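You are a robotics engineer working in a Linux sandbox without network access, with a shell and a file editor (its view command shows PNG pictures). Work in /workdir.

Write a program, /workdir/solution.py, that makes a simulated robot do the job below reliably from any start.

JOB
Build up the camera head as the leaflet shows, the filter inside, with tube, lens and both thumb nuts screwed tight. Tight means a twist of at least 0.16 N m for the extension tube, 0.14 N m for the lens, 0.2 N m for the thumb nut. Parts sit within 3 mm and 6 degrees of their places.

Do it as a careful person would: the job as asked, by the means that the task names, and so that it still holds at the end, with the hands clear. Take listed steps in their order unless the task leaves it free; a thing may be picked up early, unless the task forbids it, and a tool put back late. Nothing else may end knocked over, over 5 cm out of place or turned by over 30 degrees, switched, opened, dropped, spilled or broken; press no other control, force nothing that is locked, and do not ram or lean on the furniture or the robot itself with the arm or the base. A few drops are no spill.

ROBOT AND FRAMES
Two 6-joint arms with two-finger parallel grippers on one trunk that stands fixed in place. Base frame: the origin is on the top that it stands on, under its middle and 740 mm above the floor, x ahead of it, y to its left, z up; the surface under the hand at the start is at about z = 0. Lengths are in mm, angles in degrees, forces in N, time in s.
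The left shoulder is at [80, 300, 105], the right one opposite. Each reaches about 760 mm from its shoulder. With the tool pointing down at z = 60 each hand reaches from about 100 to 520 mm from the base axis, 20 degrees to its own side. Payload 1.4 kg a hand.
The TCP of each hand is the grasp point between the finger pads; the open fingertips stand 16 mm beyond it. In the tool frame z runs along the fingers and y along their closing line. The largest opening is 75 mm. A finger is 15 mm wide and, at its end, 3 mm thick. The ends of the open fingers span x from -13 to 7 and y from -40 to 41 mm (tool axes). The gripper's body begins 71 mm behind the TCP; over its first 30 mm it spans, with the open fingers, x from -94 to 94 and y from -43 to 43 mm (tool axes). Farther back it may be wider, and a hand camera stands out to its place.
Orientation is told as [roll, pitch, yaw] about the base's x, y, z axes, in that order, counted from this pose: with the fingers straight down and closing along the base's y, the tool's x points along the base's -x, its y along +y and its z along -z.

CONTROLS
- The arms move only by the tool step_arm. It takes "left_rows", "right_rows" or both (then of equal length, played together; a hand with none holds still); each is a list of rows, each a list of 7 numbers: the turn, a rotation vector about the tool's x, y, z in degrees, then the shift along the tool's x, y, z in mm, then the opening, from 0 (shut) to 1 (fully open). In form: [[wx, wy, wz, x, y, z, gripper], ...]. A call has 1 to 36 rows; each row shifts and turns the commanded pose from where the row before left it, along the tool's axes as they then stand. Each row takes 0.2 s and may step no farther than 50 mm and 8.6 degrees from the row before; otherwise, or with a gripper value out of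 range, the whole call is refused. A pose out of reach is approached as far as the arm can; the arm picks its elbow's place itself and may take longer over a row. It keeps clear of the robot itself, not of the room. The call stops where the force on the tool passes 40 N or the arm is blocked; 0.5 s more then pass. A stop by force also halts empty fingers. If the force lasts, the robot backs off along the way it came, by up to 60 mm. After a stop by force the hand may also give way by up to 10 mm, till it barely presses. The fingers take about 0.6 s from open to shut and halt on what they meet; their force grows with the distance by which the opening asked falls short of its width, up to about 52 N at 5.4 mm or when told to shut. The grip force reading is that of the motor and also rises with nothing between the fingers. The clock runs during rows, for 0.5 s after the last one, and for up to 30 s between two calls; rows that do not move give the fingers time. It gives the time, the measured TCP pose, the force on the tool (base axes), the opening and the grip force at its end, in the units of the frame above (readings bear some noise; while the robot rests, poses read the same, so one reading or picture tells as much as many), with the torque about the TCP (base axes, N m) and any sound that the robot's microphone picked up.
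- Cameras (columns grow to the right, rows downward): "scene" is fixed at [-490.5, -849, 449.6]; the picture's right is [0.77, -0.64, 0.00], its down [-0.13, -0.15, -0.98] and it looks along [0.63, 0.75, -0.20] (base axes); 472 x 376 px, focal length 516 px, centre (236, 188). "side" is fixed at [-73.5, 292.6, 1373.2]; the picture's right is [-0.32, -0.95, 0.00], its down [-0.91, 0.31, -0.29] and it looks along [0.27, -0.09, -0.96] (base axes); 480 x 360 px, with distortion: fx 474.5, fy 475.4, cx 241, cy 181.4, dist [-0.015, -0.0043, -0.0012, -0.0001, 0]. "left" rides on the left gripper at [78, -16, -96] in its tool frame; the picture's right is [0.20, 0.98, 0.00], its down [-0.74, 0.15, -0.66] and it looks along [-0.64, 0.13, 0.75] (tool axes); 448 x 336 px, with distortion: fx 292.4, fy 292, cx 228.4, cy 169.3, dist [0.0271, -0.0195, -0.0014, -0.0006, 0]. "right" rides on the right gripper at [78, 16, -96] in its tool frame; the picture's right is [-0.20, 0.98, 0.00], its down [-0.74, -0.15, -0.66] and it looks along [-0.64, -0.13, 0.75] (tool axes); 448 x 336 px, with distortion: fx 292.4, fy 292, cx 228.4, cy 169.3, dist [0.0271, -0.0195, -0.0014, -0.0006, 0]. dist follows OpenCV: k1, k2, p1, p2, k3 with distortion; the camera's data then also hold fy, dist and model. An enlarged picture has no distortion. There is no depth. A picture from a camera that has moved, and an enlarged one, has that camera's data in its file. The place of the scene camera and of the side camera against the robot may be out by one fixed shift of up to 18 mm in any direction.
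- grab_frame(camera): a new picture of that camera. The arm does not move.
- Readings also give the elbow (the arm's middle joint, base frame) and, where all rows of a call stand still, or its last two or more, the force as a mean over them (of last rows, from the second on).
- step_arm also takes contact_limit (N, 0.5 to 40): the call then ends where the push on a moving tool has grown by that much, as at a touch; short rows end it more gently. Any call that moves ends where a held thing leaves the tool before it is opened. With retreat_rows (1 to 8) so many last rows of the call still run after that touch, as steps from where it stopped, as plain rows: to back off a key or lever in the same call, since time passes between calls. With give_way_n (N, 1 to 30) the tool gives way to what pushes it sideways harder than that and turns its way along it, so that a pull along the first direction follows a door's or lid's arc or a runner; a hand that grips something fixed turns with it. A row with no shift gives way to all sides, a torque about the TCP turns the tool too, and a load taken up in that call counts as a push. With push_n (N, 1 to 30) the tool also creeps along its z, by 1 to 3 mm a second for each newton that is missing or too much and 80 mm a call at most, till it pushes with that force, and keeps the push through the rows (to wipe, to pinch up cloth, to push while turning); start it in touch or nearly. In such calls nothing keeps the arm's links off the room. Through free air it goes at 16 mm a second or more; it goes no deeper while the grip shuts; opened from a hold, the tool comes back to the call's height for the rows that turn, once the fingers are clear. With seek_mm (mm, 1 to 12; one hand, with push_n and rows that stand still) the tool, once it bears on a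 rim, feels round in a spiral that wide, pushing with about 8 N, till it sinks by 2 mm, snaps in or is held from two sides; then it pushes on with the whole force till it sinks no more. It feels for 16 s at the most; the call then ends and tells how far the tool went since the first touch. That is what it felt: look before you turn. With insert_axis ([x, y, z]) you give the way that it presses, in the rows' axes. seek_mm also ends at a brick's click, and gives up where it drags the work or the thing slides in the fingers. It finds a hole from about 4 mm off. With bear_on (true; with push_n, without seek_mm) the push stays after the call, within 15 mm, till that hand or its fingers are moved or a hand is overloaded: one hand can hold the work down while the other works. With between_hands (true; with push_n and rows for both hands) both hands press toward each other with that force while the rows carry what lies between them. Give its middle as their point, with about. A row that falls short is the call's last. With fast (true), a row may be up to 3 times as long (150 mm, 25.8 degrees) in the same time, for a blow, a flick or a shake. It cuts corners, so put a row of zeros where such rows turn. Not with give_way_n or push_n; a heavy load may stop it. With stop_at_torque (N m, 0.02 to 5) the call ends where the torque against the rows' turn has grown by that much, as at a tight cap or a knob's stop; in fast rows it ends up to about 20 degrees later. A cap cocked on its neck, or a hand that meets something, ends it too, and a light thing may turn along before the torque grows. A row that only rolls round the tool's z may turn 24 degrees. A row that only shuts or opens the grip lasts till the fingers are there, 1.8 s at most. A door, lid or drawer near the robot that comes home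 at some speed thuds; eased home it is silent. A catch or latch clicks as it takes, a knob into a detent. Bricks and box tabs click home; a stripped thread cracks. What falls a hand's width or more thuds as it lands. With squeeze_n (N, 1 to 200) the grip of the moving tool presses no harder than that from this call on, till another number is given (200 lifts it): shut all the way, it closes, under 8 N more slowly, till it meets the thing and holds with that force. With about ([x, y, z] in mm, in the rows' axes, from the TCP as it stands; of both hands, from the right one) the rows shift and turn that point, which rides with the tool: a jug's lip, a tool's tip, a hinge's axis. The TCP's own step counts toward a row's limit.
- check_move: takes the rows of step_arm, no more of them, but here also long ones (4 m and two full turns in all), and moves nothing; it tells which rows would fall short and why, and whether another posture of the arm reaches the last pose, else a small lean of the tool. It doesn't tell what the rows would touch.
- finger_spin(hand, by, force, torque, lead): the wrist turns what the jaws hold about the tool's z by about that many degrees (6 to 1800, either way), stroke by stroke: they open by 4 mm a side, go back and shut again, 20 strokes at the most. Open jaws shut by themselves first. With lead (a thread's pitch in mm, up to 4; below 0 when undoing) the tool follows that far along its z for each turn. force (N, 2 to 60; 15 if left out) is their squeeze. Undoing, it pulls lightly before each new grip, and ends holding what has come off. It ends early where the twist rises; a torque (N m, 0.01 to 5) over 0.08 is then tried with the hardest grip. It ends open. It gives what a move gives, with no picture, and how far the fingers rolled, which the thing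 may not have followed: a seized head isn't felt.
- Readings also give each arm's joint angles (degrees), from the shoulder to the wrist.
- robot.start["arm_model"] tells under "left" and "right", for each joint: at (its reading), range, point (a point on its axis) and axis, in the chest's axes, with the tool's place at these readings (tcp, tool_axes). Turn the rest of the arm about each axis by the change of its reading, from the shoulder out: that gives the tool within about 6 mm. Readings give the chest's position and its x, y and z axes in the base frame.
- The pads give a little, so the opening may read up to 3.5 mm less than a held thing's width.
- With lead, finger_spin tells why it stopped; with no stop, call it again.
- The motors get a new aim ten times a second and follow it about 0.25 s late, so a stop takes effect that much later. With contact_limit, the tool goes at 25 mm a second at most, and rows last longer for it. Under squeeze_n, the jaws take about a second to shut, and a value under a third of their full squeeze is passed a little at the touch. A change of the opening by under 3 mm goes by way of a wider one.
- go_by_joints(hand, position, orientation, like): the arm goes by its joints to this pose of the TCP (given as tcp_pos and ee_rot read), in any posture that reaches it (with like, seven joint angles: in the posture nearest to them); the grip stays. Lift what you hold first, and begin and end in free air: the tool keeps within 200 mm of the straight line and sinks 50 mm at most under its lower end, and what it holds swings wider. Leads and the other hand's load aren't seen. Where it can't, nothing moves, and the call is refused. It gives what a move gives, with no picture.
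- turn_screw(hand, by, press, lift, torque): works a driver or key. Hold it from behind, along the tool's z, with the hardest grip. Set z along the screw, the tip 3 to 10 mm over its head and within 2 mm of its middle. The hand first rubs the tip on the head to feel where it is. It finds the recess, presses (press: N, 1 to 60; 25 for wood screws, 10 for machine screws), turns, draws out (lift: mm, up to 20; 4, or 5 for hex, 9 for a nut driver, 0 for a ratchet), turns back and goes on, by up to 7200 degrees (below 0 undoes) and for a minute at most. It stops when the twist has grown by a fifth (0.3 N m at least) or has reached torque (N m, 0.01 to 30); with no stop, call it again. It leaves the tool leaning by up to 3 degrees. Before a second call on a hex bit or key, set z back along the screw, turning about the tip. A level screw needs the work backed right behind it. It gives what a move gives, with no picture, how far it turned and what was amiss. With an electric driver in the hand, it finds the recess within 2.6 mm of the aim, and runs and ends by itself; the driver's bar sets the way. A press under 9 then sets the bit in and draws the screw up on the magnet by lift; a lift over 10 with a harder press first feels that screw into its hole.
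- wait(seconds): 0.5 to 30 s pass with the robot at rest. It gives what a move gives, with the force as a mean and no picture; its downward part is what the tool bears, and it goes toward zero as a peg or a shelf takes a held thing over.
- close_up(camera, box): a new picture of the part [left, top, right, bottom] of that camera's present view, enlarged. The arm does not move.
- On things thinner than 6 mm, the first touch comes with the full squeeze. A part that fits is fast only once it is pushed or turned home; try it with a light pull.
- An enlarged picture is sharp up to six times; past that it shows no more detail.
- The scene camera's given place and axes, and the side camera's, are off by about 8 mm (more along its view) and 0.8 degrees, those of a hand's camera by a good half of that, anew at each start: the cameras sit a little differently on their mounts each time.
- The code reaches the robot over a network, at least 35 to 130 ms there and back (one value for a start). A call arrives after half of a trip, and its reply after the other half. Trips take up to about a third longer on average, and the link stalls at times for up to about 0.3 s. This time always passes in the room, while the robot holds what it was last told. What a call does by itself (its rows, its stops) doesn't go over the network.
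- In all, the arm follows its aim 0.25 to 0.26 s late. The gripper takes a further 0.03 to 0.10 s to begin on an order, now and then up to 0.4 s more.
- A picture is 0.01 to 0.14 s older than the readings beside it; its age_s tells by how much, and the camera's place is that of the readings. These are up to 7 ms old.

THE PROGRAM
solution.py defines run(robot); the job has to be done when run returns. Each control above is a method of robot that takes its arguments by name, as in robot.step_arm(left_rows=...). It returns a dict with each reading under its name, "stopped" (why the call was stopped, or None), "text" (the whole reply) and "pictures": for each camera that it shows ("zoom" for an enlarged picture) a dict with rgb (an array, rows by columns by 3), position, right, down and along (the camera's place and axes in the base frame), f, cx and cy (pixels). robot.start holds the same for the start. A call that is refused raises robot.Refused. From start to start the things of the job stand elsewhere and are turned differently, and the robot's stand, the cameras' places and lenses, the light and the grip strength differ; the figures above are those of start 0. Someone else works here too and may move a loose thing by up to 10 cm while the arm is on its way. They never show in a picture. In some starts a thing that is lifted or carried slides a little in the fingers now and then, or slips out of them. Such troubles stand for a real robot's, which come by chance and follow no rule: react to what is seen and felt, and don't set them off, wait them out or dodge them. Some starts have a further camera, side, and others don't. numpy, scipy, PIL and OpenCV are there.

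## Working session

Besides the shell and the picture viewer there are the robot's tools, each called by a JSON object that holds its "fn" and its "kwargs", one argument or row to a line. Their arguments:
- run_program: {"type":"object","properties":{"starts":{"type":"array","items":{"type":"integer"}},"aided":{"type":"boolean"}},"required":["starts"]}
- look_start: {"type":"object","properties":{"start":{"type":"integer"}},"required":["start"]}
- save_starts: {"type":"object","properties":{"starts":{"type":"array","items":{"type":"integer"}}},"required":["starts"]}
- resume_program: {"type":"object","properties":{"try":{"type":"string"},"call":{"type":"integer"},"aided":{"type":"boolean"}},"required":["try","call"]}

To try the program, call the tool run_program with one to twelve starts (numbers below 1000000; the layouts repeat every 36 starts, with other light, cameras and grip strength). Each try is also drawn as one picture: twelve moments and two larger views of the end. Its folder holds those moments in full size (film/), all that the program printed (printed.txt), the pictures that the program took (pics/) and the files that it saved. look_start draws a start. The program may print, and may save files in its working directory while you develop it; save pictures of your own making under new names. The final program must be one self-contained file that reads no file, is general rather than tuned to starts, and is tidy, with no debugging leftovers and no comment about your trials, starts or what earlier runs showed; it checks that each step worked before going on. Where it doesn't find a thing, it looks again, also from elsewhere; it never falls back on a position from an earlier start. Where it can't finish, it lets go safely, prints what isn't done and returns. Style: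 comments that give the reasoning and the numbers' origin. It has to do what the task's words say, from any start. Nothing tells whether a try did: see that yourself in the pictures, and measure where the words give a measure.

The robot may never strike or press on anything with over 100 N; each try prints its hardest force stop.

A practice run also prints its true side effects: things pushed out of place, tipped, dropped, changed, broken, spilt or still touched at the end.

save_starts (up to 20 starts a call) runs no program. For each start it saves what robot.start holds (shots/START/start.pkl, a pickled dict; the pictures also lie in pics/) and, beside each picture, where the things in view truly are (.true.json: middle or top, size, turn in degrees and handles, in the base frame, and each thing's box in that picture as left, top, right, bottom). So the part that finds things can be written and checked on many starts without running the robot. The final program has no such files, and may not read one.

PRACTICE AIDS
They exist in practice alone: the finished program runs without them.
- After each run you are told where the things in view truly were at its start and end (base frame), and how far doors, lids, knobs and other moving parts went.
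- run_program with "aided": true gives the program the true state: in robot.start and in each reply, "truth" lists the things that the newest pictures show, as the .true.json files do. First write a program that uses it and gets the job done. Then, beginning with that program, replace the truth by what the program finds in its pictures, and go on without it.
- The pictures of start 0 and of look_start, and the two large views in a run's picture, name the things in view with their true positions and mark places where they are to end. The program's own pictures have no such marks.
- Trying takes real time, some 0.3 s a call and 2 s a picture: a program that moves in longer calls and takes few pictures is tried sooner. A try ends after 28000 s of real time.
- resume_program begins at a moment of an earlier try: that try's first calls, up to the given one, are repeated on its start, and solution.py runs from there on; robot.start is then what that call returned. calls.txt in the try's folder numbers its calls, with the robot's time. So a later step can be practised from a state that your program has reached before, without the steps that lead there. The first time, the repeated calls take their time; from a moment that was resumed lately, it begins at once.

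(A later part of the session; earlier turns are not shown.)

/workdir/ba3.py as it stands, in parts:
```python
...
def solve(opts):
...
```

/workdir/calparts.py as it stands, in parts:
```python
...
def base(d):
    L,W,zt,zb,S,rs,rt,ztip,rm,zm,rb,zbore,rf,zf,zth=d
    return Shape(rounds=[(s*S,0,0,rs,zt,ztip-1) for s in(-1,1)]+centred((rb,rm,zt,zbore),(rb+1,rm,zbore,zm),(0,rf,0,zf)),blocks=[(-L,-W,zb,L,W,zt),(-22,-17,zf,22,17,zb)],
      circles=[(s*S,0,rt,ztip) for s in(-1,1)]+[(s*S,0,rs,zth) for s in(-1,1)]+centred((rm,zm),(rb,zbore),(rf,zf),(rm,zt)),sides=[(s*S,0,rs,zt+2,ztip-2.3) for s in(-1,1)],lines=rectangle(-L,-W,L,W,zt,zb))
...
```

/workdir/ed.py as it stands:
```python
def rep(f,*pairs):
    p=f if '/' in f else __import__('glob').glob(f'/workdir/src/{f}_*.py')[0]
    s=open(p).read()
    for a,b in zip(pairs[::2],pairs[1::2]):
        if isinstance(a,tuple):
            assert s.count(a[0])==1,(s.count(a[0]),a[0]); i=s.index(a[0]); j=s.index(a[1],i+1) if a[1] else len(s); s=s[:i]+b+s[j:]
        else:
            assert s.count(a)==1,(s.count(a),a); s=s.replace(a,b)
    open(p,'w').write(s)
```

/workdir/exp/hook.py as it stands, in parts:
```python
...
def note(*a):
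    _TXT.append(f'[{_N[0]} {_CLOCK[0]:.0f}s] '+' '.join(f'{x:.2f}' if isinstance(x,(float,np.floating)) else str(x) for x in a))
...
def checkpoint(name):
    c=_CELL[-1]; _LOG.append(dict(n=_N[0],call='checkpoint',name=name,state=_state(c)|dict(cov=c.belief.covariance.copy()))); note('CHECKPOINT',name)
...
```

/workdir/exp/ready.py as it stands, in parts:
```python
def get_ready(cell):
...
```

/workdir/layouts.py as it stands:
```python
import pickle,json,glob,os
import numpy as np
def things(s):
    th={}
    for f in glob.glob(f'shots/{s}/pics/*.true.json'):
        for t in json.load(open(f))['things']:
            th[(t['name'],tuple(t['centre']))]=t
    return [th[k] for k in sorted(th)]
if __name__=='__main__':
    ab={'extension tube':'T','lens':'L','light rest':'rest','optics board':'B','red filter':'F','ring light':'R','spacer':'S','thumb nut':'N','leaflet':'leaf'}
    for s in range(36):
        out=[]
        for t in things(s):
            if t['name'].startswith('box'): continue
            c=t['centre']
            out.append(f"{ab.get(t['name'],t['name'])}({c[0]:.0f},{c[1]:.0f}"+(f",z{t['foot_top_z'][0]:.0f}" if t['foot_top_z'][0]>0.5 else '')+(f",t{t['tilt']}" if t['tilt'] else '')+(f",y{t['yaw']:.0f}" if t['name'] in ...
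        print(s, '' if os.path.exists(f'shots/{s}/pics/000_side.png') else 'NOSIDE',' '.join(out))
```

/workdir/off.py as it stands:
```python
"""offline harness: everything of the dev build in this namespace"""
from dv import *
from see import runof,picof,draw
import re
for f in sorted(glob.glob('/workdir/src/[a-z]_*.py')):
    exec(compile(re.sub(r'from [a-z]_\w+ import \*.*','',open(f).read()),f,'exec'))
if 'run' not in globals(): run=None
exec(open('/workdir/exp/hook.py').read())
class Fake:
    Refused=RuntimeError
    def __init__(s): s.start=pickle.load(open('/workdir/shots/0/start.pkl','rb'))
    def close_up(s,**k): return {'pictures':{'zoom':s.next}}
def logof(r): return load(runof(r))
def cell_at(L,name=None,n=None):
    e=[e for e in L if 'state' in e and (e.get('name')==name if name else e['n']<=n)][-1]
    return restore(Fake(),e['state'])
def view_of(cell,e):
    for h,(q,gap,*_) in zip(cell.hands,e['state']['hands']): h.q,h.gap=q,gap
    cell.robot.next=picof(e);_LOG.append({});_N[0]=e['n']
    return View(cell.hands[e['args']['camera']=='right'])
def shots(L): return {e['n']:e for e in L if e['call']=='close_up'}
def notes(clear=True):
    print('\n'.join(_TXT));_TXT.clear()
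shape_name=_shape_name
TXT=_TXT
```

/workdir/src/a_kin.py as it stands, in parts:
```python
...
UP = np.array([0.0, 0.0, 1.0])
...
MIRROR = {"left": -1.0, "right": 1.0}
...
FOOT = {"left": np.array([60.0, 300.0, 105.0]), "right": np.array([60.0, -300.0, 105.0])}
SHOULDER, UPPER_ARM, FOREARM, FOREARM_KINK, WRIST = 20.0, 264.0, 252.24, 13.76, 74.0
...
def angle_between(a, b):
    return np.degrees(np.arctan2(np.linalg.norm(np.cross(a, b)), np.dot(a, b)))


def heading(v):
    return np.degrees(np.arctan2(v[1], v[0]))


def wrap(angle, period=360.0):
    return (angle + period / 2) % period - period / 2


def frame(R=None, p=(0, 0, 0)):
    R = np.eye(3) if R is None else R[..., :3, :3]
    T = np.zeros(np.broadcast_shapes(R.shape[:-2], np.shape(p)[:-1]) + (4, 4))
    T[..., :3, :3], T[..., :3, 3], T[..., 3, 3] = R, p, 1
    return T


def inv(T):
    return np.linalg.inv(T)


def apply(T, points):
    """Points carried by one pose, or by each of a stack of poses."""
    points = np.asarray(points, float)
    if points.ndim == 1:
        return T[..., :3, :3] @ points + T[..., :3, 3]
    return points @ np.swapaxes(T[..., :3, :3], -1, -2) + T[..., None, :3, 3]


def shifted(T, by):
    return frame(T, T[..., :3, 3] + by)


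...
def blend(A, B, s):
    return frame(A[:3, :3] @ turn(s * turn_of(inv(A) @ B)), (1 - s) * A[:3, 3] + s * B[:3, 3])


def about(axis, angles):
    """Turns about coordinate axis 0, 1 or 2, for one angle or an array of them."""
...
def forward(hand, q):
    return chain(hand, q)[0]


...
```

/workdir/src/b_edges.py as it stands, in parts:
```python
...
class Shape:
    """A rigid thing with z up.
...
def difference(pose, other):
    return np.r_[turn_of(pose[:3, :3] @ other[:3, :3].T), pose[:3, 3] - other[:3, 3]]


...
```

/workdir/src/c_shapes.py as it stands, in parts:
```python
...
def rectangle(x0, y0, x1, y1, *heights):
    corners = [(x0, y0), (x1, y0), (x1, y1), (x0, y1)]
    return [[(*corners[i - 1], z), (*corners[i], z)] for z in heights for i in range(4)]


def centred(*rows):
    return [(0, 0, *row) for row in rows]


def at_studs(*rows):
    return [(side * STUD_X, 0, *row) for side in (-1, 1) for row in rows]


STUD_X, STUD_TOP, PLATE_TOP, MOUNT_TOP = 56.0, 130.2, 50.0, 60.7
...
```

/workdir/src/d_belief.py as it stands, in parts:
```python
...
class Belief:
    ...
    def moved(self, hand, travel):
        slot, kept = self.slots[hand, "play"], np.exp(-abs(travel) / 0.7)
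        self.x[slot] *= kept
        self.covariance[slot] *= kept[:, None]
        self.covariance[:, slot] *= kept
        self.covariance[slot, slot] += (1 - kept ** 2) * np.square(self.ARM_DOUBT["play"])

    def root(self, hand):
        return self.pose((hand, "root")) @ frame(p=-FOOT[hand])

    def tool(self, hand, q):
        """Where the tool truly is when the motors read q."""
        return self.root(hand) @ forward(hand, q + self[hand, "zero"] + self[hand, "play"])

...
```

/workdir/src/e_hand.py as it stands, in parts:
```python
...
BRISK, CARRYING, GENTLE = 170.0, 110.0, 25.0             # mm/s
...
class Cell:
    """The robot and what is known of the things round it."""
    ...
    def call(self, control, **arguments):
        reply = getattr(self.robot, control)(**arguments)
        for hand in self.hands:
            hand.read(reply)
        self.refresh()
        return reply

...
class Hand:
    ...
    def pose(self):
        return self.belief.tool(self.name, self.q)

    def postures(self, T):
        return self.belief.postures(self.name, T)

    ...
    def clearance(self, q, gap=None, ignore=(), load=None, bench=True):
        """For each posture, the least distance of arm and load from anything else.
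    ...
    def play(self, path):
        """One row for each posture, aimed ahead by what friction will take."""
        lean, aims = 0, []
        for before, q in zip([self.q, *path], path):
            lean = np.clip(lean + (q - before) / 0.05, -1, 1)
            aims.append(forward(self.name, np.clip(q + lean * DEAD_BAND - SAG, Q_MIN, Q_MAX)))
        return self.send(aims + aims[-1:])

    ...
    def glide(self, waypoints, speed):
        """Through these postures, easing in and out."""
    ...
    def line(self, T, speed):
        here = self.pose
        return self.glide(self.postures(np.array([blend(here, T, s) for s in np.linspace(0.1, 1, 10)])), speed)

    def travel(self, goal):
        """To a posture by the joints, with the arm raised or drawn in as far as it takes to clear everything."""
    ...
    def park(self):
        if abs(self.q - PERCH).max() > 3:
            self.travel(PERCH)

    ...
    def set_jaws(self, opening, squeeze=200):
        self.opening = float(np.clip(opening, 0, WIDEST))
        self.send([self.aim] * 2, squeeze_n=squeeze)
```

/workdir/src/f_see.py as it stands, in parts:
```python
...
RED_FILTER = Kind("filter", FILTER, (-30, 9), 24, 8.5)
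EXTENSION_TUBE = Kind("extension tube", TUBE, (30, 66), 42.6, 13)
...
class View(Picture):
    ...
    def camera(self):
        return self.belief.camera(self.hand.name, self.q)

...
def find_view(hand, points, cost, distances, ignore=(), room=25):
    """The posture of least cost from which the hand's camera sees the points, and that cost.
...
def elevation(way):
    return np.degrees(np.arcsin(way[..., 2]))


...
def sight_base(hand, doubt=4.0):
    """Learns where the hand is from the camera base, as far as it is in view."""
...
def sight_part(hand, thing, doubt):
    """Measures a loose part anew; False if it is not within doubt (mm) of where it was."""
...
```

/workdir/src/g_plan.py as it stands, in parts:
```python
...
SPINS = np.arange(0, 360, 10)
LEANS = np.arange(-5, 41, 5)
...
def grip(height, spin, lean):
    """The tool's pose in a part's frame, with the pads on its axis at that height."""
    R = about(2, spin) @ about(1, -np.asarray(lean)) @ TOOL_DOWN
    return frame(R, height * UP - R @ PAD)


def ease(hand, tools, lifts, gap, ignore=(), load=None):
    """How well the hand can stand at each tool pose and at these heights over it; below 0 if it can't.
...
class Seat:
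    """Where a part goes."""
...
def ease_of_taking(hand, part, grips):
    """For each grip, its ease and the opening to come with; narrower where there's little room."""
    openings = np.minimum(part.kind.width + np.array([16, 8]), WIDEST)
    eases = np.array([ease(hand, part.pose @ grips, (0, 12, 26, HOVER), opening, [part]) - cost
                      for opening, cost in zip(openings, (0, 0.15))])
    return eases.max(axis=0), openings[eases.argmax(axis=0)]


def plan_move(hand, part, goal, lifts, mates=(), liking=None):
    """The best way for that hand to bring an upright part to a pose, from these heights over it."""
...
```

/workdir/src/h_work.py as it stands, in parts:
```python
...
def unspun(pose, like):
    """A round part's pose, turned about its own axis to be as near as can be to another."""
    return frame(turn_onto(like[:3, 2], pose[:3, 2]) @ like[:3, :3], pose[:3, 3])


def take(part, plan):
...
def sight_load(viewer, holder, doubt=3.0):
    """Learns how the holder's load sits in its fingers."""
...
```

```bash
cd /workdir && cp obs.pkl obs012.pkl; python3 ba2a.py 011_start0 011_start7 011_start28 012_start2 012_start9 012_start12; (python3 ba3.py tilt,dir,v > /tmp/o1 &  python3 ba3.py tilt,dir,gscale,ggeo > /tmp/o2; wait; cat /tmp/o1 /tmp/o2)
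```

```text
375 {'BASE': (164, np.float64(0.85)), 'FILTER': (34, np.float64(0.88)), 'TUBE': (36, np.float64(0.9)), 'LENS': (36, np.float64(0.79)), 'SPACER': (46, np.float64(0.95)), 'NUT': (35, np.float64(0.81)), 'LIGHT': (24, np.float64(0.89))}
['tilt', 'dir', 'v'] cost 666 sd [0.19 0.17 0.11 0.37 0.49 0.59] {'BASE': 0.15, 'FILTER': -1.05, 'TUBE': 3.08, 'LENS': 3.65, 'SPACER': -0.06, 'NUT': 2.53, 'LIGHT': 0.42}
    z [0.91]
    sag [0.   0.47 0.01 0.79 0.55 0.01]
    dir [-0.1  -0.03 -0.02 -0.01  0.03 -0.06]
    (0, 'tilt') [ 0.1  -0.68]
    (1, 'tilt') [ 0.01 -0.99]
    (2, 'tilt') [-0.33 -0.94]
    (3, 'tilt') [-0.05 -0.81]
    (4, 'tilt') [-0.24 -0.97]
    (5, 'tilt') [ 0.07 -0.72]
    (0, 'left', 'root') [ 0.04 -0.09  0.    0.35  0.93 -0.06]
    (0, 'left', 'zero') [-2.51 -0.21  0.79  0.24 -1.76 -2.71]
    (0, 'right', 'root') [-0.07  0.05  0.   -0.36 -0.93 -0.15]
    (0, 'right', 'zero') [ 1.29 -0.23 -0.41 -3.68 -1.96  2.17]
    (1, 'left', 'root') [ 0.09 -0.15  0.    0.16 -1.09 -0.46]
    (1, 'left', 'zero') [-0.55  0.16  0.74  0.69  0.89  1.58]
    (1, 'right', 'root') [-0.19  0.02  0.   -0.18  1.09 -0.73]
    (1, 'right', 'zero') [ 1.2  -0.43  0.81 -1.64  1.13 -1.35]
    (2, 'left', 'root') [ 0.02 -0.08  0.    0.23  0.88 -0.02]
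    (2, 'left', 'zero') [-1.1   0.13 -0.14 -2.17  1.63  0.9 ]
    (2, 'right', 'root') [-0.06  0.03  0.   -0.23 -0.88 -0.1 ]
    (2, 'right', 'zero') [ 1.3   0.24 -0.08 -6.1  -1.59  0.46]
    (3, 'left', 'root') [ 0.32 -0.25  0.    0.3  -0.93 -1.39]
    (3, 'left', 'zero') [-1.52  0.15  0.34  1.89  0.14 -1.41]
    (3, 'right', 'root') [-0.05  0.07  0.   -0.33  0.92 -0.66]
    (3, 'right', 'zero') [ 1.74 -0.07  0.1  -2.17  0.15 -1.99]
    (4, 'left', 'root') [ 0.37  0.01  0.    0.39  0.85 -1.72]
    (4, 'left', 'zero') [-2.17  0.2  -0.17  0.62 -0.94 -1.13]
    (4, 'right', 'root') [-0.15 -0.25  0.   -0.43 -0.83 -1.12]
    (4, 'right', 'zero') [ 2.07  0.2   0.17 -4.53  0.58  3.47]
    (5, 'left', 'root') [ 0.04 -0.21  0.    0.2  -3.25 -0.37]
    (5, 'left', 'zero') [-0.69  0.07  0.54  0.64  2.72  0.96]
    (5, 'right', 'root') [ 0.08  0.15  0.   -0.21  3.24 -0.07]
    (5, 'right', 'zero') [ 1.38 -0.3   0.17 -2.02  1.14 -2.4 ]
['tilt', 'dir', 'gscale', 'ggeo'] cost 633 sd [0.17 0.17 0.11 0.34 0.46 0.54] {'BASE': -0.0, 'FILTER': -1.27, 'TUBE': 2.88, 'LENS': 3.43, 'SPACER': -0.26, 'NUT': 2.25, 'LIGHT': 0.14}
    z [1.09]
    sag [0.   0.62 0.05 0.85 0.28 0.11]
    dir [-0.1  -0.03 -0.01 -0.02  0.03 -0.06]
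    ggeo [ 0.16  0.   -0.04  0.57 -0.5  -0.16  0.03  1.95  0.01  0.18]
    gscale [ 0.11 -0.07 -0.03 -0.05 -0.33 -0.03]
    (0, 'tilt') [ 0.18 -0.79]
    (1, 'tilt') [ 0.01 -1.09]
    (2, 'tilt') [-0.21 -1.04]
    (3, 'tilt') [-0.08 -0.93]
    (4, 'tilt') [-0.23 -1.08]
    (5, 'tilt') [ 0.05 -0.85]
```

```bash
cd /workdir && cat > /tmp/p1.py <<'EOF'
import sys; sys.path.insert(0,'/workdir')
from ed import rep
rep('c',("STUD_X, STUD_TOP, PLATE_TOP, MOUNT_TOP =","# The board's two pegs"),'''STUD_X, STUD_TOP, PLATE_TOP, MOUNT_TOP = 56.0, 131.2, 51.0, 61.7
BASE = Shape(rounds=at_studs((0, 2.95, PLATE_TOP, 130.2))
             + centred((12.7, 17.7, PLATE_TOP, 60.8), (13.7, 17.7, 60.8, MOUNT_TOP), (0, 41.9, 0, 5)),
             blocks=[(-67.8, -21.75, 46.8, 67.8, 21.75, PLATE_TOP), (-22, -17, 5, 22, 17, 46.8)],
             circles=at_studs((1.9, STUD_TOP), (2.95, 118.6))
             + centred((17.7, MOUNT_TOP), (12.7, 60.8), (17.7, PLATE_TOP), (41.9, 5)),
             sides=at_studs((2.95, 53, 128.9)), lines=rectangle(-67.8, -21.75, 67.8, 21.75, PLATE_TOP, 46.8))
FILTER = Shape(rounds=centred((10.2, 12.3, 4.5, 8.9), (0, 12.3, 0, 4.5)),
               circles=centred((12.3, 8.9), (10.2, 8.9), (12.15, 0)), sides=centred((12.3, 0.5, 8.4)))
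TUBE = Shape(rounds=centred((13.7, 22.1, 16, 17), (12.7, 22.1, 6, 16), (18, 22.1, 0, 6)),
             circles=centred((22.15, 17), (12.7, 16), (22.25, 0)), sides=centred((22.45, 0.5, 16.5)))
LENS = Shape(rounds=centred((0, 12.4, 0, 4.7), (0, 15.8, 4.7, 31.5), (12.4, 15.8, 31.5, 35.4), (15.5, 16.1, 35.4, 37.4)),
             circles=centred((16.1, 37.4), (12.4, 35.4), (12.4, 31.5), (16.25, 19.9), (16.25, 18.25), (15.8, 4.7)),
             sides=centred((16.65, 8.8, 16.7), (16.65, 21.5, 30.1), (16.45, 32.2, 36.9)))
SPACER = Shape(rounds=centred((3.4, 7.5, 0.5, 55.5), (4.4, 7.5, 0, 56)),
               circles=centred((7.5, 56), (7.5, 0), (3.4, 55.5), (3.4, 0.5)), sides=centred((7.5, 0.5, 55.5)))
NUT = Shape(rounds=centred((3.55, 12.6, 4.7, 14.7), (3.55, 6.9, 0, 4.7)),
            circles=centred((12.6, 14.7), (3.55, 14.7), (12.7, 4.7), (6.9, 0)),
            sides=centred((12.9, 5.2, 14.2), (6.9, 0.5, 4.7)))
LIGHT = Shape(rounds=centred((17, 28.8, 0, 15.6)),
              blocks=[(26, -10.9, 0, 67, 10.9, 9.8), (-67, -10.9, 0, -26, 10.9, 9.8)],
              circles=centred((27.45, 16.6), (18.4, 16.6), (28.85, 0)) + at_studs((3.45, 9.8)), sides=centred((28.85, 1, 14)),
              lines=[line for s in (-1, 1) for z in (0, 9.8) for line in rectangle(27 * s, -10.9, 67 * s, 10.9, z)[1:]])
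''')
rep('d','''class Belief:
''','''def droop(q):
    """Degrees by which gravity bends shoulder and wrist beyond their readings, as fitted to pictures of the base."""
    _, lift, elbow, pitch, nod, _ = np.moveaxis(np.radians(q), -1, 0)
    reach = SHOULDER + UPPER_ARM * np.sin(lift) + FOREARM * np.sin(lift + elbow - np.radians(FOREARM_KINK))
    slope, none = lift + elbow + pitch, 0 * lift
    return np.stack([none, reach / 630, none, 0.8 * np.sin(slope), -0.55 * np.cos(nod) * np.cos(slope), none], axis=-1)


class Belief:
''','"root": [0.4, 0.4, 0.05, 1.5, 1.5, 1.5], "zero": [1.5, 1, 1, 3, 3, 3]','"root": [0.3, 0.3, 0.05, 1.5, 2, 1.2], "zero": [2, 0.7, 0.8, 3.5, 2.5, 3]',
'"play": [0.12, 0.1, 0.1, 0.15, 0.15, 0.15]','"play": [0.06, 0.06, 0.06, 0.12, 0.12, 0.12]',
'''        self.nominal.update({(hand, "root"): frame(p=FOOT[hand]) for hand in MIRROR})''',
'''        # Against the bench, both arms stand tipped back by nearly a degree.
        self.nominal.update({(hand, "root"): frame(about(1, -0.9), FOOT[hand] - 0.5 * UP) for hand in MIRROR})''',
'forward(hand, q + self[hand, "zero"] + self[hand, "play"])','forward(hand, q + droop(q) + self[hand, "zero"] + self[hand, "play"])',
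'''        return postures(hand, inv(self.root(hand)) @ T) - self[hand, "zero"] - self[hand, "play"]''',
'''        q = postures(hand, inv(self.root(hand)) @ T) - self[hand, "zero"] - self[hand, "play"]
        return q - droop(q - droop(q))''')
rep('e','''DEAD_BAND = np.array([0.2, 0.5, 0.5, 0.38, 0.38, 0.4])
''','''DEAD_BAND = np.array([0.3, 0.5, 0.5, 0.38, 0.38, 0.46])
LASH = np.array([0.1, 0.0, 0.0, 0.0, 0.0, 0.06])   # the joints that bear no weight trail their motors
''','''        self.belief.moved(self.name, np.maximum''','''        q = np.clip(self.q, q - LASH, q + LASH)
        self.belief.moved(self.name, np.maximum''',
'''        for first in range(0, len(aims), 36):
''','''        steps = []
        for before, aim in zip([self.aim, *aims], aims):
            step = difference(aim, before)
            count = int(max(np.linalg.norm(step[:3]) / 8.5, np.linalg.norm(step[3:]) / 49)) + 1   # a row's limits
            steps += [blend(before, aim, (k + 1) / count) for k in range(count)]
        aims = steps
        for first in range(0, len(aims), 36):
''')
EOF
python3 /tmp/p1.py; grep -n "leaflet" -il -r runs/00*/printed.txt | head; ls runs/004_start0/pics | head -30; ls v
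```

```text
runs/003_start0/printed.txt
000_left.json
000_left.png
000_right.json
000_right.png
000_scene.json
000_scene.png
000_side.json
000_side.png
056_left.json
056_left.png
057_zoom.json
057_zoom.png
058_zoom.json
058_zoom.png
059_zoom.json
059_zoom.png
060_zoom.json
060_zoom.png
a.png
b.png
p.png
scene9.png
side9.png
```

```bash
cd /workdir && cat > /tmp/p1.py <<'EOF'
import sys; sys.path.insert(0,'/workdir')
from ed import rep
rep('c','''[(13.9, 6.1, -5.7, 2.9, -0.1, -0.1), (-11.8, 6.4, -28.0, 7.1, 0.45, 0.6),
                        (-28.0, 7.75, -42.4, 12.1, 1.2, 1.7), (-52.0, 8.0, -84.0, 22.0, 2.4, 2.4),''','''[(15.8, 6.1, -5.7, 2.9, -0.1, -0.1), (-9.9, 6.4, -28.0, 7.1, 0.45, 0.6),
                        (-26.1, 7.75, -42.4, 12.1, 1.2, 1.7), (-50.0, 8.0, -84.0, 22.0, 2.4, 2.4),''')
rep('f','(-30, 9), 24, 8.5','(-30, 9), 24.5, 8','(30, 66), 42.6, 13','(30, 66), 44, 12','None, 32, 24','None, 32.5, 24','(7, 30), 14.4, 42','(7, 30), 15, 42','None, 56.6, 11','None, 57.5, 9','None, 24.6, 11','None, 25, 9.5')
rep('e',("    def settle(self","    def set_jaws"),'''    def inch(self, point, shift, least=0.25):
        """Shifts a point of the tool by a few mm.

        Every move of a joint ends a little at random, so this is left to as few as can do it: the
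        shoulder for the height, and the two that tip the wrist, whose levers are short.
        """
        fine = np.eye(6)[[1, 3, 4]]
        levers = (apply(self.belief.tool(self.name, self.q + 0.1 * fine), point) - apply(self.pose, point)) / 0.1
        angles = np.linalg.solve(levers @ levers.T + 0.2 * np.eye(3), levers @ shift)
        step = (angles * (abs(angles) * np.linalg.norm(levers, axis=1) > least)) @ fine
        self.play(self.q + np.linspace(0, step, int(np.linalg.norm(shift) / 2) + 2)[1:])

    def settle(self, T, point, sideways, upright=1.0, tries=8):
        """Corrects till that point of the tool is within so many mm of where it would be with the tool at T."""
        for _ in range(tries):
            miss = apply(T, point) - apply(self.pose, point)
            askew = np.linalg.norm(difference(T, self.pose)[:3])
            note('      settle', miss, askew)  #DEV
            if np.hypot(*miss[:2]) < sideways and abs(miss[2]) < upright and askew < 1.2:
                return True
            if np.hypot(*miss[:2]) < 2.0 and askew < 0.8:
                self.inch(point, miss * (1, 1, abs(miss[2]) > 0.6 * upright), 0.6 * sideways)
            else:
                self.glide([self.postures(T)], 2 * GENTLE)
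        return False

''')
EOF
python3 /tmp/p1.py
cat >> src/h_work.py <<'EOF'


def post_watcher(holder, target):
    """Sets the other hand's camera where it sees a place from low down, and across the holder's own view."""
    watcher = holder.other
    own = heading(holder.belief.camera(holder.name, holder.q)[:3, 3] - target)

    def cost(_, way):
        across = abs(wrap(np.degrees(np.arctan2(way[:, 1], way[:, 0])) - own, 180))
        return (np.maximum(65 - across, 0) / 25) ** 2 + ((elevation(way) - 24) / 14) ** 2

    points = target + np.array(list(product((-8, 8), (-8, 8), (-4, 4))))
    mates = [thing for thing in holder.cell.things if thing.on_base is not None or thing in (holder.load, holder.cell.base)]
    q, _ = find_view(watcher, points, cost, (230, 280, 340, 400), mates, room=40)
    if q is not None:
        watcher.travel(q)
    return q is not None


def offer(part, plan, seat):
    """Carries a held part to just over its seat and lines it up there."""
    hand, cell = plan.hand, plan.hand.cell

    def tool_at(lift):
        held = cell.belief.pose("held")
        return shifted(unspun(cell.base.pose @ seat.pose, plan.end @ held), lift * UP) @ inv(held)

    hand.travel(hand.postures(tool_at(seat.entry + 20)))
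    viewers = [hand]
    if post_watcher(hand, apply(cell.base.pose @ seat.pose, seat.entry * UP)):
        viewers.append(hand.other)
        sight_base(hand.other)
    hand.line(tool_at(seat.entry + 6), GENTLE)
    for attempt in range(5):
        sight_base(hand)
        for viewer in viewers:
            sight_load(viewer, hand)
        miss = apply(cell.base.pose @ seat.pose, (seat.entry + 2) * UP) - part.pose[:3, 3]
        note('OFFER miss', miss, 'tilt', angle_between(part.pose[:3, 2], UP))  #DEV
        if np.hypot(*miss[:2]) < 0.5 and abs(miss[2]) < 1.5:
            return
        hand.settle(tool_at(seat.entry + 2), cell.belief.pose("held")[:3, 3], 0.35)
EOF
cat > exp/e8.py <<'EOF'
def best_plan(cell,part,seat):
    goal=cell.base.pose@seat.pose
    plans=[plan_move(h,part,goal,(seat.entry-4,seat.entry+5,seat.entry+20)) for h in cell.hands]
    note('plans',[p and round(p.worth,2) for p in plans])
    plan=max((p for p in plans if p),key=lambda p:p.worth)
    note('plan',plan.hand.name,'lean',180-angle_between(plan.grip[:3,2],UP),plan.hand.postures(part.pose@plan.grip),plan.hand.postures(plan.end))
    return plan
def feel(hand,tag=''):
    r=hand.cell.call('wait',seconds=0.6);n=hand.name
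    note('FEEL',tag,np.array(r[n+'_force']),np.array(r[n+'_torque']),'gap',r[n+'_finger_gap'],r[n+'_grip_force'],'aim-q',postures(n,hand.aim)-hand.q)
def where(cell,part): 
    P=inv(cell.base.pose)@part.pose;return P[:3,3],round(angle_between(P[:3,2],UP),1)
def run(robot):
    cell=Cell(robot);survey=get_ready(cell)
    for kind,z in ((RED_FILTER,53),(EXTENSION_TUBE,55.7)):
        part=next(t for t in cell.things if t.kind is kind)
        seat=Seat(frame(p=(0,0,z)),MOUNT_TOP-z,[])
        plan=best_plan(cell,part,seat);hand=plan.hand
        take(part,plan);feel(hand,'taken');sight_load(hand,hand,4);note('held',cell.belief['held'])
        offer(part,plan,seat);checkpoint('offered '+kind.name)
        if kind is EXTENSION_TUBE: return
        feel(hand)
        for _ in range(2):
            hand.inch(cell.belief.pose('held')[:3,3],-2.5*UP);feel(hand)
            sight_load(hand,hand);sight_load(hand.other,hand);note('AT',*where(cell,part))
        hand.load=None;hand.set_jaws(kind.width+8)
        hand.line(shifted(hand.pose,15*UP),GENTLE)
        for h in cell.hands: sight_base(h);sight_part(h,part,8);note('AT',*where(cell,part))
        part.on_base=seat.pose
        hand.line(shifted(hand.pose,30*UP),GENTLE)
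        for h in cell.hands: h.park()
EOF
python3 build.py exp/ready.py exp/e8.py
```

```text
1430 lines
```

{"fn": "run_program", "kwargs": {
  "starts": [0,2,9]
}}

```text
start 0: the program ran to its end; ended at 173 s after 87 calls; force stops 0; side effects: none; picture: runs/013_start0/film.png
truly, at the start (base frame, mm): red filter middle [424.0, 453.0, 5.0], turned 92.0 degrees; ring light middle [384.0, -29.0, 8.0], turned 4.0 degrees; spacer middle [386.0, 175.0, 28.0], turned -169.0 degrees; spacer middle [289.0, 167.0, 28.0], turned -17.0 degrees; extension tube middle [182.0, 167.0, 9.0], turned -65.0 degrees; lens middle [492.0, 167.0, 19.0], turned 1.0 degrees; thumb nut middle [233.0, 32.0, 8.0], turned 79.0 degrees; thumb nut middle [300.0, 58.0, 8.0], turned 128.0 degrees; optics board middle [370.0, 320.0, 11.0], turned -90.0 degrees; light rest middle [361.0, -108.0, 6.0], turned -120.0 degrees; leaflet middle [646.0, 62.0, 133.0], turned -97.0 degrees
truly, at the end (base frame, mm): red filter middle [424.0, 453.0, 5.0], turned 92.0 degrees; ring light middle [384.0, -29.0, 8.0], turned 4.0 degrees; spacer middle [386.0, 175.0, 28.0], turned -169.0 degrees; spacer middle [289.0, 167.0, 28.0], turned -17.0 degrees; extension tube middle [182.0, 167.0, 9.0], turned -65.0 degrees; lens middle [492.0, 167.0, 19.0], turned 1.0 degrees; thumb nut middle [233.0, 32.0, 8.0], turned 79.0 degrees; thumb nut middle [300.0, 58.0, 8.0], turned 128.0 degrees; optics board middle [370.0, 320.0, 11.0], turned -90.0 degrees; light rest middle [361.0, -108.0, 6.0], turned -120.0 degrees
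Traceback (most recent call last):
  File "solution.py", line 1427, in run
    try: _run(_Rec(robot))
         ~~~~^^^^^^^^^^^^^
  File "solution.py", line 1352, in run
    plan=best_plan(cell,part,seat);hand=plan.hand
  File "solution.py", line 1339, in best_plan
    plan=max((p for p in plans if p),key=lambda p:p.worth)
ValueError: max() iterable argument is empty

[87 173s] end real 127.20 cpu 21.65

start 2: the program ran to its end; ended at 207 s after 100 calls; force stops 0; side effects: none; picture: runs/013_start2/film.png
truly, at the start (base frame, mm): red filter middle [347.0, -135.0, 5.0], turned 41.0 degrees; ring light middle [207.0, -416.0, 8.0], turned -51.0 degrees; spacer middle [413.0, 107.0, 34.0], turned 140.0 degrees; spacer middle [260.0, -8.0, 28.0], turned -13.0 degrees; extension tube middle [430.0, -145.0, 9.0], turned -80.0 degrees; lens middle [491.0, 257.0, 19.0], turned -115.0 degrees; thumb nut middle [207.0, 102.0, 8.0], turned -70.0 degrees; thumb nut middle [213.0, -374.0, 8.0], turned -150.0 degrees; light rest middle [410.0, -270.0, 6.0], turned -90.0 degrees; optics board middle [370.0, 170.0, 11.0], turned -90.0 degrees; box of nitrile gloves middle [690.0, 480.0, 33.0], turned -86.0 degrees; leaflet middle [667.0, 11.0, 133.0], turned -95.0 degrees
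truly, at the end (base frame, mm): red filter middle [347.0, -135.0, 5.0], turned 41.0 degrees; ring light middle [207.0, -416.0, 8.0], turned -51.0 degrees; spacer middle [413.0, 107.0, 34.0], turned 140.0 degrees; spacer middle [260.0, -8.0, 28.0], turned -13.0 degrees; extension tube middle [430.0, -145.0, 9.0], turned -80.0 degrees; lens middle [491.0, 257.0, 19.0], turned -115.0 degrees; thumb nut middle [207.0, 102.0, 8.0], turned -70.0 degrees; thumb nut middle [213.0, -374.0, 8.0], turned -150.0 degrees; optics board middle [370.0, 170.0, 11.0], turned -90.0 degrees; light rest middle [410.0, -270.0, 6.0], turned -90.0 degrees
Traceback (most recent call last):
  File "solution.py", line 1427, in run
    try: _run(_Rec(robot))
         ~~~~^^^^^^^^^^^^^
  File "solution.py", line 1352, in run
    plan=best_plan(cell,part,seat);hand=plan.hand
  File "solution.py", line 1339, in best_plan
    plan=max((p for p in plans if p),key=lambda p:p.worth)
ValueError: max() iterable argument is empty

[100 207s] end real 145.78 cpu 24.59

start 9: the program ran to its end; ended at 210 s after 103 calls; force stops 0; side effects: none; picture: runs/013_start9/film.png
truly, at the start (base frame, mm): red filter middle [158.0, 148.0, 5.0], turned -63.0 degrees; ring light middle [231.0, -230.0, 8.0], turned -19.0 degrees; spacer middle [509.0, 84.0, 28.0], turned 20.0 degrees; spacer middle [358.0, 344.0, 28.0], turned 38.0 degrees; extension tube middle [208.0, 11.0, 9.0], turned -82.0 degrees; lens middle [339.0, 39.0, 19.0], turned -9.0 degrees; thumb nut middle [479.0, -112.0, 8.0], turned -42.0 degrees; thumb nut middle [278.0, -14.0, 8.0], turned -157.0 degrees; light rest middle [410.0, -270.0, 6.0], turned -90.0 degrees; optics board middle [370.0, 170.0,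 11.0], turned -90.0 degrees; leaflet middle [646.0, -61.0, 133.0], turned -94.0 degrees; box of nitrile gloves middle [690.0, 480.0, 33.0], turned -86.0 degrees
truly, at the end (base frame, mm): red filter middle [158.0, 148.0, 5.0], turned -63.0 degrees; ring light middle [231.0, -230.0, 8.0], turned -19.0 degrees; spacer middle [509.0, 84.0, 28.0], turned 20.0 degrees; spacer middle [358.0, 344.0, 28.0], turned 38.0 degrees; extension tube middle [208.0, 11.0, 9.0], turned -82.0 degrees; lens middle [339.0, 39.0, 19.0], turned -9.0 degrees; thumb nut middle [479.0, -112.0, 8.0], turned -42.0 degrees; thumb nut middle [278.0, -14.0, 8.0], turned -157.0 degrees; optics board middle [370.0, 170.0, 11.0], turned -90.0 degrees; light rest middle [410.0, -270.0, 6.0], turned -90.0 degrees
Traceback (most recent call last):
  File "solution.py", line 1427, in run
    try: _run(_Rec(robot))
         ~~~~^^^^^^^^^^^^^
  File "solution.py", line 1352, in run
    plan=best_plan(cell,part,seat);hand=plan.hand
  File "solution.py", line 1339, in best_plan
    plan=max((p for p in plans if p),key=lambda p:p.worth)
ValueError: max() iterable argument is empty

[103 210s] end real 147.32 cpu 22.87
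```

```bash
cd /workdir && for r in 013_start0 013_start2 013_start9; do grep -E "THING|cal |CHECKP" runs/$r/notes.txt | cut -c1-200; done; grep -E "BASE" runs/013_start2/notes.txt | awk '{print $NF}' | tr '\n' ' '; cat > t13.py <<'EOF'
from off import *
cell=cell_at(logof('013_start0'),'found')
part=next(t for t in cell.things if t.kind is RED_FILTER);hand=cell.hands[0]
grips = grip(8, SPINS, LEANS[:, None])
t=time.time();tk,op=ease_of_taking(hand,part,grips);print(tk.max(1),time.time()-t)
goal=cell.base.pose@frame(p=(0,0,53))
print(ease(hand,goal@grips,(5,14,29),32,[part]).max(1))
print(part.pose, hand.clearance([hand.postures(part.pose@grips[2,0])],40,[part],bench=False))
EOF
python3 t13.py
```

```text
[43 88s] cal True [ 0.42  0.11  0.47  0.37 -1.6  -2.63] [-0.05  0.49 -0.33 -6.15  4.02  9.19] [-0.04 -0.05 -0.    0.01  0.01  1.07]
[59 122s] cal True [ 1.35 -0.06 -0.46 -3.73 -1.73  2.27] [ 0.12  0.01  0.09  6.89  3.38 -2.52] [ 0.11  0.27  0.   -0.29 -1.94  1.07]
[59 122s] CHECKPOINT mapped
[86 167s] THING BASE [374.21 112.25  65.1 ] 91.82 0.00
[86 167s] THING LEAFLET [660.52  87.09 132.5 ] -94.90 0.01
[86 167s] THING BOARD [364.77 327.16  10.93] 92.64 0.01
[86 167s] THING REST [371.95 -93.48   6.01] 62.78 0.00
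[86 167s] THING LIGHT [392.91 -16.22   5.85] 5.96 2.92
[86 167s] THING TUBE [184.61 172.68   8.07] 59.92 0.39
[86 167s] THING SPACER [290.65 176.77  28.18] 120.14 0.56
[86 167s] THING SPACER [387.29 187.46  27.88] -0.54 2.29
[86 167s] THING FILTER [416.05 468.35   3.5 ] -119.96 0.32
[86 167s] THING LENS [493.05 182.05  18.22] -0.24 0.21
[87 173s] CHECKPOINT found
[44 90s] cal True [-0.91  0.39  0.22  1.82  0.09 -1.5 ] [-0.55  0.04 -0.27  2.34  0.47  0.05] [ 0.2  -0.28  0.    0.11 -0.15  0.07]
[60 123s] cal True [ 1.69  0.08  0.1  -2.39  0.11 -2.06] [-0.43 -0.2  -0.05  2.89  1.36 -7.33] [-0.13  0.02  0.   -0.13  0.21  1.78]
[60 123s] CHECKPOINT mapped
[99 202s] THING BASE [372.27 -41.43  65.1 ] 91.61 0.00
[99 202s] THING LEAFLET [670.09  27.75 132.5 ] -91.71 0.01
[99 202s] THING BOARD [365.98 179.68  10.89] 91.57 0.02
[99 202s] THING REST [ 417.12 -257.73    6.01] 91.16 0.00
[99 202s] THING LIGHT [ 221.74 -416.97    1.41] 130.70 4.82
[99 202s] THING TUBE [ 436.58 -135.56    8.34] -179.68 0.21
[99 202s] THING SPACER [260.3   -2.23  28.56] 0.22 0.78
[99 202s] THING SPACER [410.42 116.13  34.35] 0.15 179.81
[99 202s] THING FILTER [ 351.9  -127.12    4.74] -179.14 0.43
[99 202s] THING LENS [480.6  265.82  31.3 ] -0.26 171.18
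[99 202s] THING NUT [ 224.37 -371.82    6.81] -59.79 0.32
[100 207s] CHECKPOINT found
[45 92s] cal True [-1.84  0.34  0.02  0.38 -0.89 -1.06] [-0.09  0.28 -0.4  -0.51  0.97  3.11] [ 0.13 -0.17  0.    0.04 -0.06  0.68]
[76 156s] cal False [-1.24 -0.23 -0.37 -4.15  0.12  4.06] [-0.3   0.12 -0.31  4.11  2.06  2.82] [ 0.04 -0.03 -0.   -0.07  0.03  0.09]
[76 156s] CHECKPOINT mapped
[102 205s] THING BASE [379.14 -41.82  65.1 ] 91.63 0.00
[102 205s] THING LEAFLET [656.75 -43.93 132.5 ] -91.26 0.01
[102 205s] THING BOARD [373.82 180.07  10.83] 92.06 0.03
[102 205s] THING REST [ 423.45 -257.55    6.01] 91.02 0.00
[102 205s] THING LIGHT [ 244.89 -224.56    6.94] 162.28 1.10
[102 205s] THING TUBE [215.13  14.69   8.9 ] 0.91 0.16
[102 205s] THING SPACER [514.53  97.02  27.77] 0.24 0.53
[102 205s] THING SPACER [356.12 351.88  28.52] 0.18 0.56
[102 205s] THING FILTER [161.1  149.8    4.71] 59.76 0.39
[102 205s] THING LENS [346.36  46.25  18.99] 1.88 0.28
[102 205s] THING NUT [ 504.54 -117.8     9.73] 118.78 1.42
[102 205s] THING NUT [304.79 -13.42  11.49] 59.70 1.62
[103 210s] CHECKPOINT found
1 1 3 2 2 3 5 1 3 3 1 6 4 4 4 -0.] 0.] -10.9] 4 0.] 0.] 6 -0.] 0.00 [ 1.5  1.5  1.5  1.5  1.5  1.5  1.5  1.5  1.5 -9. ] 0.4468700885772705
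[-9. -9. -9. -9. -9. -9. -9. -9. -9. -9.]
[[ -0.5    0.87   0.   416.05]
 [ -0.87  -0.5   -0.01 468.37]
 [ -0.    -0.     1.    -0.95]
 [  0.     0.     0.     1.  ]] [29.93]
```

```bash
cd /workdir && sed -n 1,42p runs/013_start9/notes.txt | cut -c1-170
```

```text
[0 0s] begin | learn True chi 2
[4 8s] fingers True [-0.03  0.19 -0.34 -0.27  1.12  3.18] | learn True chi 3
[8 16s] fingers True [-0.3   0.12 -0.32  4.11  2.02  2.83]
[28 47s]    fit 25 right BASE 0.75 134 at [345.8 -65.6 -32.8] tilt 5.23 moved [ 17.8   2.4 -32.8] | learn True chi 4
[28 47s] base True
[31 58s]    fit 31 left BASE 0.88 249 at [372.7 -53.6   4. ] tilt 1.45 moved [  8.3 -27.8   4. ] | learn True chi 2
[33 60s]    fit 33 left BASE 0.85 399 at [372.5 -38.3  -5.7] tilt 1.51 moved [-1.2 -1.3 -5.7] | learn True chi 2
[35 68s]    fit 35 left BASE 0.85 322 at [379.7 -40.6   1.1] tilt 0.26 moved [0.7 0.5 1.1] | learn True chi 1
[37 71s]    fit 37 left BASE 0.89 353 at [377.8 -42.    0.4] tilt 0.18 moved [-1.  -1.   0.4] | learn True chi 2
[39 73s]    fit 39 left BASE 0.89 385 at [378.2 -42.4  -0.8] tilt 0.03 moved [-0.7 -0.6 -0.8] | learn True chi 2
[41 80s]    fit 41 left BASE 0.84 440 at [379.9 -40.3  -1. ] tilt 0.10 moved [ 0.9  1.5 -1. ] | learn True chi 2
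[43 82s]    fit 43 left BASE 0.81 458 at [378.6 -42.3  -1. ] tilt 0.08 moved [-0.2 -0.4 -1. ] | learn True chi 2
[45 92s] cal True [-1.84  0.34  0.02  0.38 -0.89 -1.06] [-0.09  0.28 -0.4  -0.51  0.97  3.11] [ 0.13 -0.17  0.    0.04 -0.06  0.68]
[48 101s]    fit 48 right BASE 0.84 260 at [391.8 -52.3   0.5] tilt 2.12 moved [ 13.  -10.4   0.5] | learn False chi 68
[50 104s]    fit 50 right BASE 0.82 304 at [393.  -53.1   3.8] tilt 1.13 moved [ 14.3 -11.2   3.8] | learn False chi 66
[53 115s]    fit 53 right BASE 0.78 271 at [392.9 -51.4   5. ] tilt 1.17 moved [14.2 -9.5  5. ] | learn False chi 90
[55 118s]    fit 55 right BASE 0.78 250 at [394.7 -52.    3.9] tilt 1.64 moved [ 16.  -10.    3.9] | learn False chi 83
[57 121s]    fit 57 right BASE 0.82 248 at [395.  -52.1   5.4] tilt 1.30 moved [ 16.3 -10.2   5.4] | learn False chi 70
[59 127s]    fit 59 right BASE 0.79 235 at [393.4 -53.2   4.3] tilt 1.39 moved [ 14.7 -11.2   4.3] | learn False chi 61
[61 131s]    fit 61 right BASE 0.84 296 at [389.8 -58.9  -3.2] tilt 1.73 moved [ 11.1 -17.   -3.2] | learn False chi 81
[63 133s]    fit 63 right BASE 0.78 277 at [392.  -53.4   2.1] tilt 1.76 moved [ 13.3 -11.4   2.1] | learn False chi 75
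[65 136s]    fit 65 right BASE 0.85 259 at [393.1 -53.1   3.4] tilt 1.30 moved [ 14.4 -11.2   3.4] | learn False chi 62
[67 143s]    fit 67 right BASE 0.80 277 at [394.2 -52.9   6.3] tilt 1.03 moved [ 15.4 -10.9   6.3] | learn False chi 70
[69 145s]    fit 69 right BASE 0.81 253 at [394.  -52.5   6.3] tilt 1.06 moved [ 15.2 -10.6   6.3] | learn False chi 68
[71 148s]    fit 71 right BASE 0.78 251 at [394.4 -52.1   5.1] tilt 1.49 moved [ 15.7 -10.1   5.1] | learn False chi 97
[73 150s]    fit 73 right BASE 0.81 256 at [394.2 -51.8   4. ] tilt 1.68 moved [15.5 -9.9  4. ] | learn False chi 83
[75 153s]    fit 75 right BASE 0.78 280 at [393.7 -56.8   1.9] tilt 1.11 moved [ 15.  -14.9   1.9] | learn False chi 121
[76 156s] cal False [-1.24 -0.23 -0.37 -4.15  0.12  4.06] [-0.3   0.12 -0.31  4.11  2.06  2.82] [ 0.04 -0.03 -0.   -0.07  0.03  0.09]
[76 156s]    fit 11 left BASE 0.00 0 at [378.7 -41.9  -0. ] tilt 0.00 moved [ 0.  0. -0.]
[76 156s]    fit 13 left BASE 0.00 0 at [378.7 -41.9  -0. ] tilt 0.00 moved [-0. -0.  0.]
[76 156s]    fit 15 left BASE 0.81 45 at [382.4 -42.5  -9.9] tilt 1.03 moved [ 3.6 -0.6 -9.9]
[76 156s]    fit 17 left BASE 0.79 67 at [369.3 -35.7   3.5] tilt 2.22 moved [-9.5  6.2  3.5] | learn True chi 6
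[76 156s]    fit 21 right BASE 0.00 0 at [378.7 -41.9  -0. ] tilt 0.00 moved [0. 0. 0.]
[76 156s]    fit 23 right BASE 0.00 0 at [378.7 -41.9  -0. ] tilt 0.00 moved [ 0. -0. -0.]
[76 156s]    fit 25 right BASE 0.73 134 at [378.9 -42.1  -0.6] tilt 0.07 moved [ 0.2 -0.2 -0.6] | learn True chi 0
[76 156s]    fit 27 right BASE 0.26 30 at [380.8 -58.    0.7] tilt 4.69 moved [  2.1 -16.    0.7]
[76 156s]    fit 15 left LEAFLET 0.94 41 at [660.2 -42.6   0. ] tilt 0.01 moved [16.2 29.4  0. ]
[76 156s]    fit 25 right LEAFLET 0.88 38 at [659.8 -45.7   0. ] tilt 0.00 moved [-0.4 -3.1  0. ]
[76 156s]    fit 17 left LEAFLET 0.95 35 at [656.7 -43.9   0. ] tilt 0.01 moved [-3.1  1.8 -0. ]
[76 156s]    fit 15 left LEAFLET 0.94 41 at [660.2 -42.6   0. ] tilt 0.01 moved [ 12.2 -18.6   0. ]
[76 156s]    fit 25 right LEAFLET 0.88 38 at [659.8 -45.7   0. ] tilt 0.00 moved [-0.4 -3.1  0. ]
[76 156s]    fit 17 left LEAFLET 0.95 35 at [656.7 -43.9   0. ] tilt 0.01 moved [-3.1  1.8 -0. ]
```

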